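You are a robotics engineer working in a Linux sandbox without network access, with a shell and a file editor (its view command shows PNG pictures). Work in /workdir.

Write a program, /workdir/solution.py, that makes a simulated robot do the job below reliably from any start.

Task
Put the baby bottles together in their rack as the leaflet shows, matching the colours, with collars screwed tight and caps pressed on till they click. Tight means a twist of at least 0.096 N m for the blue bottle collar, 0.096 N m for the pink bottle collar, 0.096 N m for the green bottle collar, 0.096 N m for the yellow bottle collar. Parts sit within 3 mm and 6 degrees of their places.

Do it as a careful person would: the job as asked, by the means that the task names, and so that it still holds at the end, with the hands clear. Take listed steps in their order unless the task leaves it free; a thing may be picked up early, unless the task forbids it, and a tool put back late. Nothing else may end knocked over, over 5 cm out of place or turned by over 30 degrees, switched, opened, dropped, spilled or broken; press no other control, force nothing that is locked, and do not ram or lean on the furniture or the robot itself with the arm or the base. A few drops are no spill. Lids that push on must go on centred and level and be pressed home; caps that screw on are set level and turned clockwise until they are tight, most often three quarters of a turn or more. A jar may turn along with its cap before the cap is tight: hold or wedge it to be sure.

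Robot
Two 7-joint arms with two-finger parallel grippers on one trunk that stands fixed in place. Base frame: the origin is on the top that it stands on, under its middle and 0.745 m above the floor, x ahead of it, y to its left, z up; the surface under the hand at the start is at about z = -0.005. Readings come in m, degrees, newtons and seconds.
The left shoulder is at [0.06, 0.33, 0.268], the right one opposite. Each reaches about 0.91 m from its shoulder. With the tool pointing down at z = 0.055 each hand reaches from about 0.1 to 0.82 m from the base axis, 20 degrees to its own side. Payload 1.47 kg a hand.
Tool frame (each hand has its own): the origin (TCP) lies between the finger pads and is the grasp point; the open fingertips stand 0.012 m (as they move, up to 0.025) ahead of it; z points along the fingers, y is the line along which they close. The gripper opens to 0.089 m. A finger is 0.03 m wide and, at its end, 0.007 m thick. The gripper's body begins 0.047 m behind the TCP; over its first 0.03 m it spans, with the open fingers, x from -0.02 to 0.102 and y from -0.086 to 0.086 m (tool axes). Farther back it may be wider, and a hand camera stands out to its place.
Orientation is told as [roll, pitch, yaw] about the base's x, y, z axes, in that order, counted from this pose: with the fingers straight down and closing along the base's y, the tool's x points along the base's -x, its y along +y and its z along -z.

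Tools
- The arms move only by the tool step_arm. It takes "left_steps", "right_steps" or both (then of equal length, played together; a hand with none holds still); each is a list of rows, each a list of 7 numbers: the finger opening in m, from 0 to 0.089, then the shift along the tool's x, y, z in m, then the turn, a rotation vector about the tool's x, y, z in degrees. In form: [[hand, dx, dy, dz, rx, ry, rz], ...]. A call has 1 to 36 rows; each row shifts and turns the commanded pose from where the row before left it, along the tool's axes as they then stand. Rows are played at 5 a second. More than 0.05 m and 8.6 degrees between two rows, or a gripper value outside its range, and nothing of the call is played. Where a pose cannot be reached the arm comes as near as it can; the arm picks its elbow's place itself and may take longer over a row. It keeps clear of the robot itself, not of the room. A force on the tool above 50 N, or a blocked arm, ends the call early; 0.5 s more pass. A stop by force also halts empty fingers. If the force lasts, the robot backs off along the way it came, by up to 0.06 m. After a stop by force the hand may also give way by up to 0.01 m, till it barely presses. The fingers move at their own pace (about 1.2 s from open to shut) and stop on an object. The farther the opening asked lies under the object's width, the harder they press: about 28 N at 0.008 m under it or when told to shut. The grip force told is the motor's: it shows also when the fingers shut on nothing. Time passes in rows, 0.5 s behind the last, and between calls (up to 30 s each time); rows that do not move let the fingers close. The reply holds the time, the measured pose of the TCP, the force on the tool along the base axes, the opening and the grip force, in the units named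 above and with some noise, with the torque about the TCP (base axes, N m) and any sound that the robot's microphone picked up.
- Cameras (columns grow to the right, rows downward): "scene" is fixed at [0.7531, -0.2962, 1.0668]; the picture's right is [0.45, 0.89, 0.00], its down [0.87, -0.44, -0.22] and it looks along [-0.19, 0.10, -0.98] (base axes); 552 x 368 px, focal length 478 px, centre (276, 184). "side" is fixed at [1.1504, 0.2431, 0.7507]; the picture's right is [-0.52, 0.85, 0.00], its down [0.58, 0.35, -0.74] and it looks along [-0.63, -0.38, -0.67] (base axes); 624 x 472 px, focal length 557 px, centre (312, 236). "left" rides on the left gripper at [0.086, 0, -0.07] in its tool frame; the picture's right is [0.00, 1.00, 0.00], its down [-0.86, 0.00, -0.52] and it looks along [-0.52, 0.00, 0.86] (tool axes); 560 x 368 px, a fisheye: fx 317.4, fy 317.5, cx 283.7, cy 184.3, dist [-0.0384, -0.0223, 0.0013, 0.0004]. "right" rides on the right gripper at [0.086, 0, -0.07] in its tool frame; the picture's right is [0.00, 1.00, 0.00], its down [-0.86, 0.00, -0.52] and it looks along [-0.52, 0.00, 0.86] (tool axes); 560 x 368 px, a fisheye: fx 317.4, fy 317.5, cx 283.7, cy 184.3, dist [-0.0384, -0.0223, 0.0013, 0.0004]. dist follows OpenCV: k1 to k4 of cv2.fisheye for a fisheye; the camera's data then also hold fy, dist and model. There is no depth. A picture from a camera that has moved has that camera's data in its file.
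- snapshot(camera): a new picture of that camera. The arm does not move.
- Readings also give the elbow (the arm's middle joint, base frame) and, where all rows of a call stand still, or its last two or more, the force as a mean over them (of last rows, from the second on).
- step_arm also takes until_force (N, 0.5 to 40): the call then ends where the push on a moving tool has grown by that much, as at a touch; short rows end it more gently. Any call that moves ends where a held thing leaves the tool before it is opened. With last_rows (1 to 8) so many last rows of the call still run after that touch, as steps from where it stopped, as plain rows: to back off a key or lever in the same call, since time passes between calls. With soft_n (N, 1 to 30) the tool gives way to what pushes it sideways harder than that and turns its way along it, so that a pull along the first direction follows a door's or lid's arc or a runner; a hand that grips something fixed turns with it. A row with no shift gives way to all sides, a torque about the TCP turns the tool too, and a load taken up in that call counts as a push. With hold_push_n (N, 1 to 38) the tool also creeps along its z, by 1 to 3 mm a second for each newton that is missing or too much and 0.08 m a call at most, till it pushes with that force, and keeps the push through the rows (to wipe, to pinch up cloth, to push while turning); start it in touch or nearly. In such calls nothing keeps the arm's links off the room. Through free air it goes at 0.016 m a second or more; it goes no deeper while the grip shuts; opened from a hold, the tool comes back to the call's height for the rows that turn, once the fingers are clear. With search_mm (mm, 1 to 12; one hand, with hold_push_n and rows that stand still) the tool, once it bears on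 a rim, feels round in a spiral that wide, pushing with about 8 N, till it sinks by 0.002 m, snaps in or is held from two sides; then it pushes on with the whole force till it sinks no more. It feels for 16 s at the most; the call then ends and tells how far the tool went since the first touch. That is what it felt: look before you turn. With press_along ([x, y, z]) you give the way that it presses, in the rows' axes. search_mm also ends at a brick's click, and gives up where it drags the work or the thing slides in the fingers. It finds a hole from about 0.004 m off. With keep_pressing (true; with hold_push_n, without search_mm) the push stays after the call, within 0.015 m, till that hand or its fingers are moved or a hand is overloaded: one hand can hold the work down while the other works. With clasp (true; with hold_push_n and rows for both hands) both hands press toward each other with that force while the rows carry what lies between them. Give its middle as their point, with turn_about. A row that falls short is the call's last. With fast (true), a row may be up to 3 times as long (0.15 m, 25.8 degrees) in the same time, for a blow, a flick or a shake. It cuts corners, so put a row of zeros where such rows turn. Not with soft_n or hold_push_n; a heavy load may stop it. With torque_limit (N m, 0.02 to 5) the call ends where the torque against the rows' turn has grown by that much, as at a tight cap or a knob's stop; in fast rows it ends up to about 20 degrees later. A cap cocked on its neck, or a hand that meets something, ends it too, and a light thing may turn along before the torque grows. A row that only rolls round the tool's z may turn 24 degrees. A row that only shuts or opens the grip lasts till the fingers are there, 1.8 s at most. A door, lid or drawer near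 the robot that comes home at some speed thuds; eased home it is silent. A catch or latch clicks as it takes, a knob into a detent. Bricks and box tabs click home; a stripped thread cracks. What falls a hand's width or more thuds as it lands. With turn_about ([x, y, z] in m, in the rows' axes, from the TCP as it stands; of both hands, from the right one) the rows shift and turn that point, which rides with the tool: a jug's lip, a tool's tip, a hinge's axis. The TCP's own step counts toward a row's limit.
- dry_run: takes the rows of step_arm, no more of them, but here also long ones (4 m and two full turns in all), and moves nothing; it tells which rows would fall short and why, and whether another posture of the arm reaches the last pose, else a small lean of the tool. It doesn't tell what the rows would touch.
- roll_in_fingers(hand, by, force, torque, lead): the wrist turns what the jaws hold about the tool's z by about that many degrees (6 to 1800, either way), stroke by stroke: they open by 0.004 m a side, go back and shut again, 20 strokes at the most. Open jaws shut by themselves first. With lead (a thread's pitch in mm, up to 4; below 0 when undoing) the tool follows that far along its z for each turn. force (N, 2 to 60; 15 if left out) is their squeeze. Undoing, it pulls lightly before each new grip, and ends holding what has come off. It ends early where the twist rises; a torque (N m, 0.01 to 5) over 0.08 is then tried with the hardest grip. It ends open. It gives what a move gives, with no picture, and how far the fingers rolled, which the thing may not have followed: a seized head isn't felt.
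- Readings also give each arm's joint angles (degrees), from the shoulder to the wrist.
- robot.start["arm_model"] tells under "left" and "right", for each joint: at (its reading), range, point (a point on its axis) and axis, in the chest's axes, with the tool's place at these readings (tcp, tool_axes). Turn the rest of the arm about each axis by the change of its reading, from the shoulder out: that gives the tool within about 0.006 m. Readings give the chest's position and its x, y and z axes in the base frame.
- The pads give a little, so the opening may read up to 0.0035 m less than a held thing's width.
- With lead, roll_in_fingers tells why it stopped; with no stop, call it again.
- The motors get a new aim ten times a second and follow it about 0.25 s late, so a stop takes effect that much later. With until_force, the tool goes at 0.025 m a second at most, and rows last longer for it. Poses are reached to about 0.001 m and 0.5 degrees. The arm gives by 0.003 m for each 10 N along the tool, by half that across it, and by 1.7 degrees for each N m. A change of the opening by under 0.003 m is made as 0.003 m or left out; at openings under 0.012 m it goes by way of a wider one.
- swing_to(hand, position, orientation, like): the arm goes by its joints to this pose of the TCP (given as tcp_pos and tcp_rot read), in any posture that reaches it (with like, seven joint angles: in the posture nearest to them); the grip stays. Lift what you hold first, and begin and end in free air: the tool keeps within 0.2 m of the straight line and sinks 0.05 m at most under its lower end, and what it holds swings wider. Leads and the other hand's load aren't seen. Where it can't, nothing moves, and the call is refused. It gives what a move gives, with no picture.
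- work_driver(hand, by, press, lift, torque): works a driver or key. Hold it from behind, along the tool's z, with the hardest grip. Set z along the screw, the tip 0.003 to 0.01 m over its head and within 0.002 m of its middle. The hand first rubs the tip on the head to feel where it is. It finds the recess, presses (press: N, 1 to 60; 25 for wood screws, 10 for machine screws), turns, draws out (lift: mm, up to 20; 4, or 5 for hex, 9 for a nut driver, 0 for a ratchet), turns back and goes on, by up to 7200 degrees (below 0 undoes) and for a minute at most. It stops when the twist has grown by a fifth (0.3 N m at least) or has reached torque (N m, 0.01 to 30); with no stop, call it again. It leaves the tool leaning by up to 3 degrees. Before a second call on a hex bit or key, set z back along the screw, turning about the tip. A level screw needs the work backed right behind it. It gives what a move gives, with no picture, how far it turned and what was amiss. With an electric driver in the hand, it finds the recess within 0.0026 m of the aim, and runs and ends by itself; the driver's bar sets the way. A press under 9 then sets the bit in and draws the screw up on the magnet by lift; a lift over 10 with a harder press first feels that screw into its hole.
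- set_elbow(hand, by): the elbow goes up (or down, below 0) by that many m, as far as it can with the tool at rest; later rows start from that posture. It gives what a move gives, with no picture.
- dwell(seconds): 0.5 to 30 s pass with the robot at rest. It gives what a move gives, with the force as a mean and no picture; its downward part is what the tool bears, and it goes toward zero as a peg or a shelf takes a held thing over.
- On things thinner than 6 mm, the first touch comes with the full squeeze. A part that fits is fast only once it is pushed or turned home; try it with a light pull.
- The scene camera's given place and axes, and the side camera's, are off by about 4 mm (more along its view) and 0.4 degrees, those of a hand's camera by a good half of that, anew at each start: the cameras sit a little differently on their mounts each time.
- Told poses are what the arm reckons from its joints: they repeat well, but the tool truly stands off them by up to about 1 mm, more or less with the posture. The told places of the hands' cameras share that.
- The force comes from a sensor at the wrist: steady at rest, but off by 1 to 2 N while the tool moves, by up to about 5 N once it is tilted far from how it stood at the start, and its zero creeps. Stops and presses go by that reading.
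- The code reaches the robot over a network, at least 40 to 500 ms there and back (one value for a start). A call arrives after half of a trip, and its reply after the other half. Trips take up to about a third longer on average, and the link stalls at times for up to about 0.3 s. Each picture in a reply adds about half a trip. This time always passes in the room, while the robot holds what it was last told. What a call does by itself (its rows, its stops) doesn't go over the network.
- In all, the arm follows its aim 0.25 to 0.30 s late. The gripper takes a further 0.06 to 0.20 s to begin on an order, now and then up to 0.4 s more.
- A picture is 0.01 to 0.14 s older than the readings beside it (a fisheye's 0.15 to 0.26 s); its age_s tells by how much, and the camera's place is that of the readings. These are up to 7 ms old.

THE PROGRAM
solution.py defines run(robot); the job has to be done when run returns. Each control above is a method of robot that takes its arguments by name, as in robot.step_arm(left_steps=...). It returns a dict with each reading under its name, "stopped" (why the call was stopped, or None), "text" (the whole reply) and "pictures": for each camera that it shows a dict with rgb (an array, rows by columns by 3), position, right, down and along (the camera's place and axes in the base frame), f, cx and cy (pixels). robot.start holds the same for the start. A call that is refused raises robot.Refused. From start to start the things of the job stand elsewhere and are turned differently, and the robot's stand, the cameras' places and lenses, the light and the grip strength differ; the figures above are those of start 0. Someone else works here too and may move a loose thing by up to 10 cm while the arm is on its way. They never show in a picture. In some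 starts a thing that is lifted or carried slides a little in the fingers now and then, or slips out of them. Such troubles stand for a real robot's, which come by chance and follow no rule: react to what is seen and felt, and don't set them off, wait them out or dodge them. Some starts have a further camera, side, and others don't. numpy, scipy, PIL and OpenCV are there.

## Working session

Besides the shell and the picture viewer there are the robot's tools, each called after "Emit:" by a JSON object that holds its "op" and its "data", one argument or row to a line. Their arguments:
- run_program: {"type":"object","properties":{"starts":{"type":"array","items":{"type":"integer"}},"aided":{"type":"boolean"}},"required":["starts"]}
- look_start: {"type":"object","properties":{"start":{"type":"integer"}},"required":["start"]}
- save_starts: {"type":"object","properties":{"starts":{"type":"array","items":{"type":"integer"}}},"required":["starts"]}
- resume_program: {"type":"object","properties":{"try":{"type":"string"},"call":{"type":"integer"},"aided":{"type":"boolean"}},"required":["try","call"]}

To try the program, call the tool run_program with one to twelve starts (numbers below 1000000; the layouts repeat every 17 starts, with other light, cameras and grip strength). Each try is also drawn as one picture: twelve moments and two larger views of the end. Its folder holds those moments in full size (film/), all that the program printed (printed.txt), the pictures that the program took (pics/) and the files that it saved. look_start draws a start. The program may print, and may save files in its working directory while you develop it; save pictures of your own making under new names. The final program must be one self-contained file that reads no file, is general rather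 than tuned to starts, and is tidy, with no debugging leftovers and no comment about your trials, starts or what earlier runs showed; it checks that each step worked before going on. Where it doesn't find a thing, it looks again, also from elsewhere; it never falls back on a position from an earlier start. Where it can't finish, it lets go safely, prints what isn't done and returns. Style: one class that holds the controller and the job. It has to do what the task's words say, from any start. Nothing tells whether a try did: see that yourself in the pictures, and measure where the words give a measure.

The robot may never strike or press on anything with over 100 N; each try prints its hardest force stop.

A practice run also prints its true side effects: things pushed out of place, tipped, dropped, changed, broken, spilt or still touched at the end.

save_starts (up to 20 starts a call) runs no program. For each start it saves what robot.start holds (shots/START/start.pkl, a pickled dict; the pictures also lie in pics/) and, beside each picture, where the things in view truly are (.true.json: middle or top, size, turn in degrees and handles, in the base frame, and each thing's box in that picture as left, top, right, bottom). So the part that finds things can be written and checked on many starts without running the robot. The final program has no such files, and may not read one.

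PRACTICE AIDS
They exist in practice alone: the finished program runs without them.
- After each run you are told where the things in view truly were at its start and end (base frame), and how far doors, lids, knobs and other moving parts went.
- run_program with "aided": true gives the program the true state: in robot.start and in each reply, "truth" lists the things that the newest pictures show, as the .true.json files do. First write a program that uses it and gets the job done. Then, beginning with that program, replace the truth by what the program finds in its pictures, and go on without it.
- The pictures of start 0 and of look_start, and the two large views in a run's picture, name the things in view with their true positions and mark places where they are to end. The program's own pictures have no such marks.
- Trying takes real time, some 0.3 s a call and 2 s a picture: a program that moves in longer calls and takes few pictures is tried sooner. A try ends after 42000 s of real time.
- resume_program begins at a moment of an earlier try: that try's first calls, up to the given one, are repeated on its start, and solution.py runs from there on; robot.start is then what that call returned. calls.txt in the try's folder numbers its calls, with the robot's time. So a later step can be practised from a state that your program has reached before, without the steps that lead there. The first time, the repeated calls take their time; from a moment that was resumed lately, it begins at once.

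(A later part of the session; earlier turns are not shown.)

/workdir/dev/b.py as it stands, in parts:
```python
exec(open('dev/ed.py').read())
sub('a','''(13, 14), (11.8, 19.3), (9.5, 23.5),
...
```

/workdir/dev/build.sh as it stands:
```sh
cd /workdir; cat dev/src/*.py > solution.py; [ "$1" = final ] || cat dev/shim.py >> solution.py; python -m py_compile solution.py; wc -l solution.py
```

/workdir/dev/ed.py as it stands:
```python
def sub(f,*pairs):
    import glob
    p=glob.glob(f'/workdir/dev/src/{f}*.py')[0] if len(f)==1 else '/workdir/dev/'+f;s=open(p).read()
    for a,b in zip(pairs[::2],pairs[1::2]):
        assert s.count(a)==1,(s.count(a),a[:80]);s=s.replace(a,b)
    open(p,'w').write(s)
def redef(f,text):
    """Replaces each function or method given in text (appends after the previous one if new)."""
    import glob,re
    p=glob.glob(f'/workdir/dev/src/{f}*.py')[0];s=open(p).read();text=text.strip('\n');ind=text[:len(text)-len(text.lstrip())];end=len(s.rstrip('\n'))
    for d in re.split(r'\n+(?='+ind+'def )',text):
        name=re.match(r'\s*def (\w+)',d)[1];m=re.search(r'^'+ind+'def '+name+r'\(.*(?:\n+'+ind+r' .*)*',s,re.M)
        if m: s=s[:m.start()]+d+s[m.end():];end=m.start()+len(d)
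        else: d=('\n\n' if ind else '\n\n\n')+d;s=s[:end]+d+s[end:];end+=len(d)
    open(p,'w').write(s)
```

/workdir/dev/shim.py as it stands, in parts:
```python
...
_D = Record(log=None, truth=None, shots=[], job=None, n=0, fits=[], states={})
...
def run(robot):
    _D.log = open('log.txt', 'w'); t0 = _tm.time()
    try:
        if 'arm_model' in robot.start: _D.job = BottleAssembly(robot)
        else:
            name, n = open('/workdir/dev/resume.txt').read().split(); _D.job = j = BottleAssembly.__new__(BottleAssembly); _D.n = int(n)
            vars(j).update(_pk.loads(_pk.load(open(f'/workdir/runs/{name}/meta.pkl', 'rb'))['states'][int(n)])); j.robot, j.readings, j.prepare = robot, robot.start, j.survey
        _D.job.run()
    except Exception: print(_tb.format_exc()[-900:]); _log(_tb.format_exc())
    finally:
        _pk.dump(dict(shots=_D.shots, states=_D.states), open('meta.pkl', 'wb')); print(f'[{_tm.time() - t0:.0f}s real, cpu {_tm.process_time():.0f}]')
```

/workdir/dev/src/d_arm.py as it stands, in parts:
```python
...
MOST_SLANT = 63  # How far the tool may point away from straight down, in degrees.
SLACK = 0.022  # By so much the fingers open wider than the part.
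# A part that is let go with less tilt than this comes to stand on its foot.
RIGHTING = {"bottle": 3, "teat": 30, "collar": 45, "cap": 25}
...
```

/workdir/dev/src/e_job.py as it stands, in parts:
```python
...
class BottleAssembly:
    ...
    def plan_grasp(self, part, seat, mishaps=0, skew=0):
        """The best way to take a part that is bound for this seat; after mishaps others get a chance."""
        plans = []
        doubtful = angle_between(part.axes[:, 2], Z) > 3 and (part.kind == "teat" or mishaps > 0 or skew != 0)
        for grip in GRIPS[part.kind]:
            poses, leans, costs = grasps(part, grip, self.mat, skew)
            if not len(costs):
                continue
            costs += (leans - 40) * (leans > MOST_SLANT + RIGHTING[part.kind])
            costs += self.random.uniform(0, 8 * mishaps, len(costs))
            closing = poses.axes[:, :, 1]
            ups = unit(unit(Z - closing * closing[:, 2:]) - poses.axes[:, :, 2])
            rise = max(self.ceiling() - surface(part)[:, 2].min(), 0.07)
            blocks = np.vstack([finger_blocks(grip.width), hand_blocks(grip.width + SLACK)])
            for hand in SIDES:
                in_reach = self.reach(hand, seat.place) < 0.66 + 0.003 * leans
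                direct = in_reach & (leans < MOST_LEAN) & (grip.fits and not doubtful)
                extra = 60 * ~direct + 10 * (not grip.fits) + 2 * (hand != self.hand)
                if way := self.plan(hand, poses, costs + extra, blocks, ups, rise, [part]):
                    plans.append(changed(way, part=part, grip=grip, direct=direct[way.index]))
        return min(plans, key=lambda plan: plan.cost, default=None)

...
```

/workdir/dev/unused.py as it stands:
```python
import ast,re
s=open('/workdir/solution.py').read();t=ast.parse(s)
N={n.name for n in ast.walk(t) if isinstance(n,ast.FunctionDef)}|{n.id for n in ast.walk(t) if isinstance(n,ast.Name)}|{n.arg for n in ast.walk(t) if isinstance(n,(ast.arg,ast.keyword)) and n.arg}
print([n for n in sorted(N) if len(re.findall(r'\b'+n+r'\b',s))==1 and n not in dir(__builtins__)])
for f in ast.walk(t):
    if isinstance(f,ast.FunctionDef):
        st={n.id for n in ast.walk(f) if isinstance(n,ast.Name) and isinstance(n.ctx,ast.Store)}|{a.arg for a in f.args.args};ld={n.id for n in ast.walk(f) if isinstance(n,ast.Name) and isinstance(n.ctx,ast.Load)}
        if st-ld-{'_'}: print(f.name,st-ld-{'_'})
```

```bash
cd /workdir && sed -n 956,985p runs/025_start141/log.txt | sed -E 's/ q \[[^]]*\]//' | cut -c1-200; grep -n "PLAN.*collar\|MISHAP\|=====" runs/025_start141/log.txt | awk -F: '$1>1350' | cut -c1-190 | head -50; cat dev/t_map.py | head -20
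```

```text
PLAN right collar pink [ 0.5203 -0.3216  0.0198] tilt 180.0 score 0.83 ERR [-0.7  0.4  1.8] truetilt 180 yaw -67.0 lean 135 cost 294 room 0.0180 direct False
1032 t2935.6 pick.grip r [0.3273, -0.1015, 0.2629] [0.1, 5.0, 170.3] F [1.0, 0.0, 1.1] Tz -0.03 w 0.0688 0.1  
1033 t2938.0 pick.travel.swing r [0.442, -0.3289, 0.2157] [0.0, 45.0, -174.9] F [0.8, 0.1, 0.8] Tz -0.04 w 0.0688 0.0  
    fit follow collar pink [ 0.52   -0.3217  0.0198] tilt 180.0 score 0.84 ERR [-1.   0.3  1.8] truetilt 180 yaw -67.0
    fit follow collar pink [ 0.5201 -0.3218  0.0192] tilt 179.2 score 0.90 ERR [-0.9  0.2  1.2] truetilt 180 yaw -67.0
    fit follow collar pink [ 0.52   -0.3217  0.0198] tilt 180.0 score 0.84 ERR [-1.   0.3  1.8] truetilt 180 yaw -67.0
    => follow collar pink [ 0.52   -0.3217  0.0198] tilt 180.0 score 0.84 ERR [-1.   0.3  1.8] truetilt 180 yaw -67.0
1036 t2945.4 pick.approach.move r [0.4919, -0.3242, 0.0964] [0.1, 45.0, -175.0] F [0.8, 0.3, 1.2] Tz -0.05 w 0.0688 0.2  
    fit follow collar pink [ 0.5188 -0.322   0.0198] tilt 180.0 score 0.87 ERR [-2.2 -0.   1.8] truetilt 180 yaw -67.0
    fit follow collar pink [ 0.5198 -0.3218  0.0188] tilt 179.2 score 0.86 ERR [-1.2  0.2  0.8] truetilt 180 yaw -67.0
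    fit follow collar pink [ 0.519  -0.3219  0.0198] tilt 180.0 score 0.81 ERR [-2.   0.1  1.8] truetilt 180 yaw -67.0
    => follow collar pink [ 0.519  -0.3219  0.0198] tilt 180.0 score 0.81 ERR [-2.   0.1  1.8] truetilt 180 yaw -67.0
1039 t2950.2 pick.approach.move r [0.5126, -0.3218, 0.0405] [0.0, 45.0, -174.9] F [1.0, 0.5, 1.1] Tz -0.07 w 0.0688 0.0  
    fit follow collar pink [ 0.5189 -0.322   0.0198] tilt 180.0 score 0.80 ERR [-2.1 -0.   1.8] truetilt 180 yaw -67.0
    fit follow collar pink [ 0.5194 -0.3219  0.0186] tilt 179.2 score 0.81 ERR [-1.6  0.1  0.6] truetilt 180 yaw -67.0
    fit follow collar pink [ 0.5189 -0.322   0.0198] tilt 180.0 score 0.82 ERR [-2.1  0.   1.8] truetilt 180 yaw -67.0
    => follow collar pink [ 0.5189 -0.322   0.0198] tilt 180.0 score 0.82 ERR [-2.1  0.   1.8] truetilt 180 yaw -67.0
1042 t2953.2 pick.grip r [0.5126, -0.3218, 0.0407] [0.0, 45.0, -174.4] F [0.8, 0.3, 1.4] Tz -0.04 w 0.0456 27.6  
1043 t2954.7 pick.move r [0.5053, -0.3221, 0.0588] [0.0, 45.0, -174.4] F [1.0, 0.2, 0.7] Tz -0.04 w 0.0456 27.9  
1044 t2957.0 pick.move r [0.4427, -0.3297, 0.2162] [-0.5, 45.0, -174.9] F [1.1, 0.2, 1.0] Tz -0.04 w 0.0456 27.7  
1047 t2968.4 put_aside.travel.swing r [0.5564, -0.3225, 0.2231] [0.0, -15.1, 179.9] F [0.7, 0.0, 0.8] Tz -0.02 w 0.0456 27.3  
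1048 t2975.6 put_aside.move r [0.556, -0.3225, 0.0688] [0.0, -15.0, 180.0] F [0.9, 0.0, 0.9] Tz -0.02 w 0.0456 27.0  
1049 t2979.4 put_aside.touch.move r [0.5568, -0.3224, 0.0485] [0.0, -15.0, 180.0] F [0.7, 0.4, 1.4] Tz -0.01 w 0.0456 27.8 stopped in row 16 (right hand): the force on the tool changed by as much as w
1050 t2980.8 put_aside.release.grip r [0.5567, -0.3224, 0.0485] [0.0, -15.0, 180.0] F [0.7, 0.2, 1.0] Tz -0.02 w 0.0688 0.1  
1051 t2982.6 put_aside.release.move r [0.5568, -0.322, 0.0783] [0.0, -15.0, 180.0] F [0.8, 0.1, 0.8] Tz -0.03 w 0.0688 0.1  
1052 t2984.5 put_aside.release.withdraw.move r [0.5652, -0.3228, 0.2105] [0.0, -15.0, 180.0] F [0.7, 0.2, 0.9] Tz -0.02 w 0.0688 0.2  
1055 t2986.9 survey.look_from.grip r [0.5652, -0.3228, 0.2103] [0.0, -15.0, 180.0] F [0.9, 0.1, 1.0] Tz -0.02 w 0.0888 0.1  
1056 t2989.1 survey.look_from.travel.swing r [0.361, -0.3511, 0.3463] [0.2, 9.9, 170.3] F [1.0, 0.3, 1.4] Tz -0.04 w 0.0888 0.1  
1059 t2992.0 survey.look_from.travel.swing r [0.5338, -0.381, 0.3061] [-0.1, 30.8, 169.9] F [1.2, 0.1, 1.1] Tz -0.05 w 0.0888 0.1  
1062 t2995.5 survey.look_from.travel.swing r [0.5675, -0.1853, 0.3063] [-0.1, 30.9, 170.1] F [1.0, 0.4, 0.9] Tz -0.07 w 0.0888 0.0  
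1358:MISHAP found no grip that fits its place
1359:===== teat pink call 1559
1405:===== teat green call 1631
1411:===== teat yellow call 1637
1417:===== collar pink call 1643
1418:PLAN right collar pink [ 0.5229 -0.3194  0.0198] tilt 180.0 score 0.83 ERR [-0.1  0.6  1.8] truetilt 180 yaw -75.0 lean 135 cost 300 room 0.0124 direct False
1485:PLAN right collar pink [ 0.5216 -0.3216  0.0198] tilt 180.0 score 0.82 ERR [-0.4  0.4  1.8] truetilt 180 yaw -152.0 lean 128 cost 301 room 0.0104 direct False
1552:PLAN right collar pink [ 0.4527 -0.3843  0.0336] tilt 89.0 score 0.81 ERR [-0.3  0.7  1.6] truetilt 90 yaw -60.0 lean 45 cost 125 room 0.0180 direct False
1619:PLAN right collar pink [ 0.5413 -0.3216  0.0198] tilt 0.0 score 0.89 ERR [-0.7  0.4  1.8] truetilt 0 yaw -135.0 lean 0 cost 1 room 0.0180 direct True
1692:===== collar green call 1974
1693:PLAN right collar green [ 0.6064 -0.2359  0.0198] tilt 0.0 score 0.85 ERR [-0.6  1.1  1.8] truetilt 0 yaw 111.0 lean 0 cost 0 room 0.0180 direct True
1764:===== collar yellow call 2039
1765:PLAN left collar yellow [0.5765 0.1675 0.0198] tilt 0.0 score 0.94 ERR [-0.5  0.5  1.8] truetilt 0 yaw -67.0 lean 0 cost 2 room 0.0180 direct True
1826:MISHAP the fingers miss the collar's ring
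1829:===== collar yellow call 2096
1905:===== cap pink call 2204
1954:===== cap green call 2246
2001:===== cap yellow call 2286
2050:===== bottle blue call 2328
2064:MISHAP the hand met something on its way
2067:===== bottle blue call 2338
2110:MISHAP the hand met something on its way
exec(open('dev/t_plan.py').read().split("if __name__")[0])
def place_part(j,kind,x,y,tilt,yaw):
    ax=j.rack.axes@turn(Z*yaw)@turn(Y*tilt)@Z;p=Record(kind=kind,colour='tan' if kind=='teat' else 'green',place=np.zeros(3),axes=axes_along(ax),score=1)
    p=shifted(p,to_base(j.mat,np.array([x,y,0]))-middle(p));S=surface(p);p=shifted(p,-Z*np.min(S[:,2]-floor_height(j.mat,S)))
    l=to_local(j.rack,surface(p))
    return None if ((l[:,0]>-.036)&(l[:,0]<.042)&(np.abs(l[:,1])<.1575)&(l[:,2]<0)).any() else p
def row(a):
    st,kind,tilt,x,y=a;j=one(st,True);K=list(PROFILES);j.placed={(k,c) for k,c in STEPS[:STEPS.index((kind,'green'))]};o=''
    for yaw in (range(0,360,30) if 0<tilt<180 else [0]):
        p=place_part(j,kind,x,y,tilt,yaw)
        if not p: o+=' ';continue
        j.loose=[p]
        try: w=j.choose(j.seat(kind,'green'),0);o+=str(GRIPS[kind].index(w.grip))
        except RuntimeError: o+='X'
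    return o
if __name__=='__main__':
    st=int(sys.argv[1]);P=Pool(2)
    for kt in sys.argv[2:]:
        kind,tilt=kt.split(':');print(kt)
        for x in (-.11,-.085,-.07,-.06,.065,.075,.09,.2,.24):
```

```bash
cd /workdir && sed -n 1795,1828p runs/025_start141/log.txt | sed -E 's/ q \[[^]]*\]//' | cut -c1-220; grep -c "miss the collar" runs/02[0-4]*/log.txt | grep -v ":0"; sed -n 586,588p runs/024_start141/calls.txt; sed -n 620,628p runs/024_start141/calls.txt
```

```text
2063 t4992.1 put_in.touch.move l [0.5055, 0.0479, 0.1363] [0.0, 0.3, 77.3] F [-2.3, 1.4, 0.2] Tz 0.01 w 0.0468 28.2 stopped in row 12 (left hand): the force on the tool changed by as much as was asked; the commanded pose
2064 t4993.3 put_in.release.grip l [0.5055, 0.0479, 0.1362] [0.0, 0.3, 77.3] F [-2.1, 1.4, -0.1] Tz 0.0 w 0.0588 0.1  
2065 t4995.0 put_in.release.move l [0.5054, 0.0479, 0.1662] [0.0, 0.3, 77.3] F [-2.2, 1.3, -0.3] Tz 0.0 w 0.0588 0.1  
2066 t4996.4 put_in.release.withdraw.move l [0.5061, 0.0479, 0.2109] [-0.1, 0.3, 77.3] F [-2.2, 1.3, -0.3] Tz -0.01 w 0.0588 0.1  
2067 t4997.5 examine.travel.swing l [0.5061, 0.0481, 0.2108] [0.2, 0.0, 89.7] F [-2.3, 1.5, -0.1] Tz 0.0 w 0.0588 0.0  
2070 t5002.5 examine.travel.swing l [0.5061, 0.048, 0.2104] [0.0, 0.1, -110.2] F [-2.3, 1.6, -0.3] Tz 0.0 w 0.0588 0.1  
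    fit see_place rack  [ 0.4856 -0.067   0.0363] tilt 0.0 score 0.60 yaw -9.52
    fit see_place bottle yellow [0.5048 0.0485 0.0648] tilt 0.0 score 0.35 ERR [-0.2  1.5  1.8] truetilt 0 yaw 10.0
    fit examine collar yellow [0.5049 0.047  0.121 ] tilt 0.7 score 0.88 ERR [-0.1 -0.   3. ] truetilt 0 yaw -157.0
2073 t5005.1 screw.twist.grip_ring.grip l [0.5061, 0.048, 0.2104] [0.0, 0.1, -110.3] F [-2.4, 1.6, -0.3] Tz 0.0 w 0.0536 0.2  
2074 t5009.2 screw.twist.grip_ring l [0.5062, 0.0483, 0.2145] [-0.1, 0.0, -68.3] F [-2.5, 1.7, -0.3] Tz -0.01 w 0.0536 0.0  
2075 t5012.7 screw.twist.grip_ring.approach.move l [0.505, 0.0477, 0.1521] [-0.1, 0.0, -68.3] F [-2.3, 1.3, -0.1] Tz 0.0 w 0.0536 0.0  
2076 t5013.9 screw.twist.grip_ring.approach.move l [0.5044, 0.0468, 0.1482] [-0.1, 0.0, -68.3] F [-2.2, 1.4, -0.2] Tz 0.0 w 0.0536 0.0  
2077 t5015.2 screw.twist.grip_ring.grip l [0.5044, 0.0467, 0.1484] [-0.1, 0.0, -68.3] F [-2.1, 1.5, 0.3] Tz -0.01 w 0.0404 25.9  
2078 t5016.8 screw.twist.push l [0.5046, 0.0466, 0.1481] [0.0, -0.3, -68.2] F [-2.5, 2.0, 9.9] Tz -0.01 w 0.0404 26.8  
2079 t5020.8 screw.twist l [0.5039, 0.0467, 0.1462] [-0.2, -0.5, 3.9] F [-1.9, 1.4, 7.5] Tz 0.01 w 0.0404 26.9  
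2080 t5022.6 screw.twist.ease.move l [0.5055, 0.0471, 0.1501] [0.3, -0.5, 3.9] F [-2.5, 2.0, 1.3] Tz 0.0 w 0.03 0.0 stopped in row 4 (left hand): the held thing left the tool; the commanded pose is now the measured one 
2081 t5024.0 screw.tighten.twist.grip_ring.grip l [0.5053, 0.0469, 0.1498] [0.3, -0.5, 3.9] F [-2.4, 1.5, -0.1] Tz -0.01 w 0.054 0.0  
2082 t5027.4 screw.tighten.twist.grip_ring l [0.5055, 0.0466, 0.1541] [-0.3, 0.5, 168.7] F [-2.5, 1.8, -0.1] Tz -0.01 w 0.0536 0.0  
2083 t5028.5 screw.tighten.twist.grip_ring.approach.move l [0.5048, 0.0469, 0.1539] [0.0, 0.2, 168.6] F [-2.3, 1.6, -0.2] Tz 0.0 w 0.054 0.0  
2084 t5029.7 screw.tighten.twist.grip_ring.approach.move l [0.5047, 0.0475, 0.1501] [0.0, 0.2, 168.6] F [-2.3, 1.6, 0.0] Tz -0.01 w 0.054 0.1  
2085 t5030.9 screw.tighten.twist.grip_ring.grip l [0.5048, 0.0472, 0.1504] [0.0, -0.2, 168.6] F [-2.4, 1.6, 0.0] Tz 0.0 w 0.03 0.1  
2086 t5032.1 screw.tighten.twist.grip_ring.grip l [0.5048, 0.0472, 0.1504] [0.0, -0.2, 168.6] F [-2.4, 1.6, 0.0] Tz 0.0 w 0.054 0.0  
2087 t5033.3 screw.tighten.twist.grip_ring.approach.move l [0.5048, 0.0477, 0.1572] [0.0, -0.2, 168.6] F [-2.2, 1.6, -0.1] Tz 0.0 w 0.054 0.0  
2088 t5034.5 screw.tighten.twist.grip_ring.approach.move l [0.5055, 0.0461, 0.1526] [0.0, -0.2, 168.6] F [-2.3, 1.6, -0.1] Tz 0.0 w 0.054 0.1  
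2089 t5035.7 screw.tighten.twist.grip_ring.grip l [0.5054, 0.0461, 0.1526] [-0.4, 0.2, 168.6] F [-2.4, 1.8, 0.1] Tz 0.0 w 0.03 0.0  
2090 t5037.1 screw.tighten.twist.grip_ring.grip l [0.5054, 0.0461, 0.1526] [-0.4, 0.2, 168.6] F [-2.4, 1.7, -0.1] Tz 0.0 w 0.054 0.1  
2091 t5038.2 screw.tighten.twist.grip_ring.approach.move l [0.5043, 0.0472, 0.1513] [0.4, 0.2, 169.1] F [-2.2, 1.5, -0.1] Tz 0.0 w 0.054 0.0  
2092 t5039.4 screw.tighten.twist.grip_ring.approach.move l [0.505, 0.0467, 0.147] [0.0, -0.2, 168.6] F [-2.2, 1.5, -0.1] Tz 0.0 w 0.054 0.1  
2093 t5040.8 screw.tighten.twist.grip_ring.grip l [0.5057, 0.0469, 0.1497] [-0.1, 0.0, 168.7] F [-2.5, 2.4, 3.5] Tz 0.0 w 0.03 0.9  
2094 t5042.0 screw.tighten.twist.grip_ring.grip l [0.505, 0.047, 0.1467] [-0.1, -0.1, 168.7] F [-2.2, 1.5, -0.1] Tz 0.0 w 0.054 0.1  
MISHAP the fingers miss the collar's ring
2095 t5043.4 free_hand.grip l [0.5051, 0.0469, 0.1469] [-0.1, 0.0, 168.7] F [-2.1, 1.6, -0.1] Tz 0.0 w 0.066 0.0  
2096 t5044.9 free_hand.withdraw.move l [0.5057, 0.0469, 0.2105] [0.0, 0.0, 168.7] F [-2.2, 1.6, -0.1] Tz -0.01 w 0.066 0.1  
586 950.4 s dwell
587 950.5 s snapshot
588 952.2 s swing_to
620 998.7 s dwell
621 998.8 s snapshot
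622 1000.2 s swing_to
623 1001.2 s dwell
624 1001.3 s snapshot
625 1005.3 s swing_to
626 1006.4 s dwell
627 1006.4 s snapshot
628 1009.4 s swing_to
```

```bash
cd /workdir && export OMP_NUM_THREADS=1 OPENBLAS_NUM_THREADS=1 && python - <<'E'
exec(open('dev/ed.py').read())
sub('e','''            costs += (leans - 40) * (leans > MOST_SLANT + RIGHTING[part.kind])
''','''            costs += (leans - 40) * (leans > MOST_SLANT + RIGHTING[part.kind]) + 100 * (leans > MOST_TO_LAY)
''')
sub('d','''SLACK = 0.022 ''','''MOST_TO_LAY = 130  # A part that is gripped at more of an angle to its axis cannot be laid on its side.
SLACK = 0.022 ''')
E
sh dev/build.sh; python dev/t_flip.py; cat dev/resume.txt; ls dev/drop*
```

```text
1508 solution.py
(8, 'cap', 180, 0.1, 0.25, 30) | cap L120 r18 aside t90 r18 | cap L30 r18 OK [2s]
(8, 'cap', 180, 0.15, -0.05, 200) | cap L120 r18 aside t90 r18 | cap L30 r18 OK [2s]
(8, 'collar', 180, 0.1, 0.25, 30) | collar L120 r18 aside t90 r18 | collar L30 r18 OK [1s]
(8, 'collar', 180, 0.15, -0.05, 200) | collar L120 r18 aside t90 r18 | collar L30 r18 OK [3s]
(8, 'collar', 90, 0.1, 0.25, 30) | collar L60 r18 aside t15 r18 | collar L0 r18 OK [1s]
(8, 'collar', 90, 0.15, -0.05, 200) | collar L60 r15 aside t20 r12 | collar L0 r18 OK [2s]
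(8, 'bottle', 180, 0.1, 0.25, 30) | bottle L120 r17 aside t90 r18 | bottle L30 r17 OK [5s]
(8, 'bottle', 180, 0.15, -0.05, 200) | bottle L120 r13 aside t90 r18 | bottle L30 r17 OK [5s]
(8, 'cap', 95, 0.1, 0.25, 30) | cap L60 r18 aside t15 r18 | cap L0 r18 OK [2s]
(8, 'cap', 95, 0.15, -0.05, 200) | cap L68 r13 aside t90 r18 | cap L30 r18 OK [2s]
(8, 'bottle', 90, 0.1, 0.25, 30) | cap L0 r6 aside t0 r18 | bottle L60 r18 aside t0 r18 | bottle L0 r18 OK [9s]
(8, 'bottle', 90, 0.15, -0.05, 200) | bottle L60 r12 aside t90 r18 | bottle L30 r9 OK [2s]
(8, 'teat', 111, 0.1, 0.25, 30) | teat L75 r18 aside t30 r18 | teat L0 r18 OK [2s]
(8, 'teat', 111, 0.15, -0.05, 200) | teat L75 r14 aside t90 r18 | teat L45 r13 aside t10 r15 | teat L0 r18 OK [10s]
024_start141 627
dev/drop_off.txt
```

Emit:
{"op": "resume_program", "data": {
  "try": "024_start141",
  "call": 626,
  "aided": true
}}

```text
start 141: the program ran to its end; ended at 3448 s after 1344 calls; force stops 0; side effects: none; picture: runs/026_start141/film.png
truly, at the start (base frame, m): blue baby bottle middle [0.445, -0.277, 0.058], turned -65.0 degrees; bottle teat middle [0.331, -0.306, 0.024], turned -82.0 degrees; pink baby bottle middle [0.527, 0.282, 0.058], turned 61.0 degrees; bottle teat middle [0.586, -0.102, 0.03], turned 126.0 degrees; green baby bottle middle [0.742, 0.11, 0.049], turned 179.0 degrees; bottle teat middle [0.645, -0.036, 0.03], turned 128.0 degrees; yellow baby bottle middle [0.426, -0.404, 0.058], turned -40.0 degrees; bottle teat middle [0.673, 0.091, 0.03], turned -13.0 degrees; blue bottle collar middle [0.591, 0.044, 0.018], turned -108.0 degrees; blue bottle cap middle [0.631, -0.376, 0.027], turned 84.0 degrees; pink bottle collar middle [0.515, -0.314, 0.018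], turned 178.0 degrees; pink bottle cap middle [0.431, 0.22, 0.027], turned 180.0 degrees; green bottle collar middle [0.607, -0.237, 0.018], turned 111.0 degrees; green bottle cap middle [0.539, -0.453, 0.028], turned -85.0 degrees; yellow bottle collar middle [0.577, 0.167, 0.018], turned -67.0 degrees; yellow bottle cap middle [0.759, 0.18, 0.021], turned -10.0 degrees
truly, at the end (base frame, m): blue baby bottle middle [0.607, -0.031, 0.058], turned 58.0 degrees; bottle teat middle [0.607, -0.032, 0.125], turned 21.0 degrees; pink baby bottle middle [0.478, -0.106, 0.063], turned -170.0 degrees; bottle teat middle [0.478, -0.107, 0.13], turned 2.0 degrees; green baby bottle middle [0.492, -0.029, 0.063], turned -172.0 degrees; bottle teat middle [0.493, -0.028, 0.13], turned -1.0 degrees; yellow baby bottle middle [0.506, 0.048, 0.063], turned -48.0 degrees; bottle teat middle [0.506, 0.048, 0.13], turned 157.0 degrees; blue bottle collar middle [0.607, -0.031, 0.107], turned -172.0 degrees; blue bottle cap middle [0.632, -0.376, 0.027], turned 84.0 degrees; pink bottle collar middle [0.478, -0.106, 0.112], turned 25.0 degrees; pink bottle cap middle [0.478, -0.106, 0.136], turned -82.0 degrees; green bottle collar middle [0.492, -0.029, 0.112], turned 34.0 degrees; green bottle cap middle [0.492, -0.029, 0.136], turned 93.0 degrees; yellow bottle collar middle [0.506, 0.048, 0.112], turned 176.0 degrees; yellow bottle cap middle [0.506, 0.048, 0.136], turned -100.0 degrees
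The bottle for the blue place: the hand met something on its way.
The bottle for the blue place: the hand met something on its way.
The bottle for the blue place: the hand met something on its way.
The bottle for the blue place: it is not to be seen.
The bottle for the blue place: the hand met something on its way.
The bottle for the blue place: the hand met something on its way.
Not done: bottle for the blue place, teat for the blue place, collar for the blue place, cap for the blue place.
[5183s real, cpu 2846]
```

```bash
cd /workdir; head -2 runs/026_start141/log.txt | cut -c1-100; grep -n "PLAN.*collar\|MISHAP\|=====" runs/026_start141/log.txt | cut -c1-190 | sed -n 12,40p
python - <<'E'
exec(open('dev/ed.py').read())
sub('shim.py',"if 'arm_model' in robot.start: _D.job","if robot.start['time'] < 1: _D.job")
E
```

```text
1 t1008.3 prepare.move l [0.5061, 0.048, 0.3404] [-0.1, 0.1, 90.1] F [-0.7, 0.8, 0.2] Tz -0.02 w 0.0
2 t1009.5 prepare.move r [0.3599, -0.5198, 0.3502] [0.0, 0.1, 160.0] F [-0.8, -0.2, 0.7] Tz 0.0 w 0.
561:===== bottle yellow call 626
672:===== teat pink call 745
710:===== teat green call 776
748:===== teat yellow call 807
786:===== collar pink call 838
787:PLAN right collar pink [ 0.5463 -0.2432  0.0196] tilt 180.0 score 0.77 ERR [-0.7  0.8  1.6] truetilt 180 yaw -56.0 lean 120 cost 316 room 0.0073 direct False
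856:PLAN right collar pink [ 0.4887 -0.3421  0.0334] tilt 88.8 score 0.85 ERR [-0.3  0.9  1.4] truetilt 90 yaw 165.0 lean 30 cost 79 room 0.0078 direct True
931:===== collar green call 997
932:PLAN right collar green [ 0.6065 -0.236   0.0196] tilt 0.0 score 0.87 ERR [-0.5 -0.   1.6] truetilt 0 yaw 111.0 lean 0 cost 0 room 0.0180 direct True
1005:===== collar yellow call 1064
1006:PLAN left collar yellow [0.5767 0.1674 0.0196] tilt 0.0 score 0.92 ERR [-0.3  0.4  1.6] truetilt 0 yaw -67.0 lean 0 cost 2 room 0.0180 direct True
1079:===== cap pink call 1131
1128:===== cap green call 1173
1175:===== cap yellow call 1213
1224:===== bottle blue call 1255
1238:MISHAP the hand met something on its way
1241:===== bottle blue call 1265
1284:MISHAP the hand met something on its way
```

```bash
cd /workdir && sh dev/build.sh final && cp solution.py dev/bak/final_027.py && rm -rf dev/bak/src_027 && cp -r dev/src dev/bak/src_027 && python dev/unused.py; awk 'length>120' solution.py | wc -l; grep -n "open(\|truth\|pickle\|import " solution.py; md5sum solution.py
```

```text
1422 solution.py
['__init__', 'borderMode', 'indexing', 'initial', 'like', 'search_mm', 'seconds', 'torque_limit']
0
6:from collections import Counter
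7:from types import SimpleNamespace as Record
9:import cv2
10:import numpy as np
11:from scipy.spatial.distance import cdist
12:from scipy.spatial.transform import Rotation
daf508648ee487350e048b298832278b  solution.py
```

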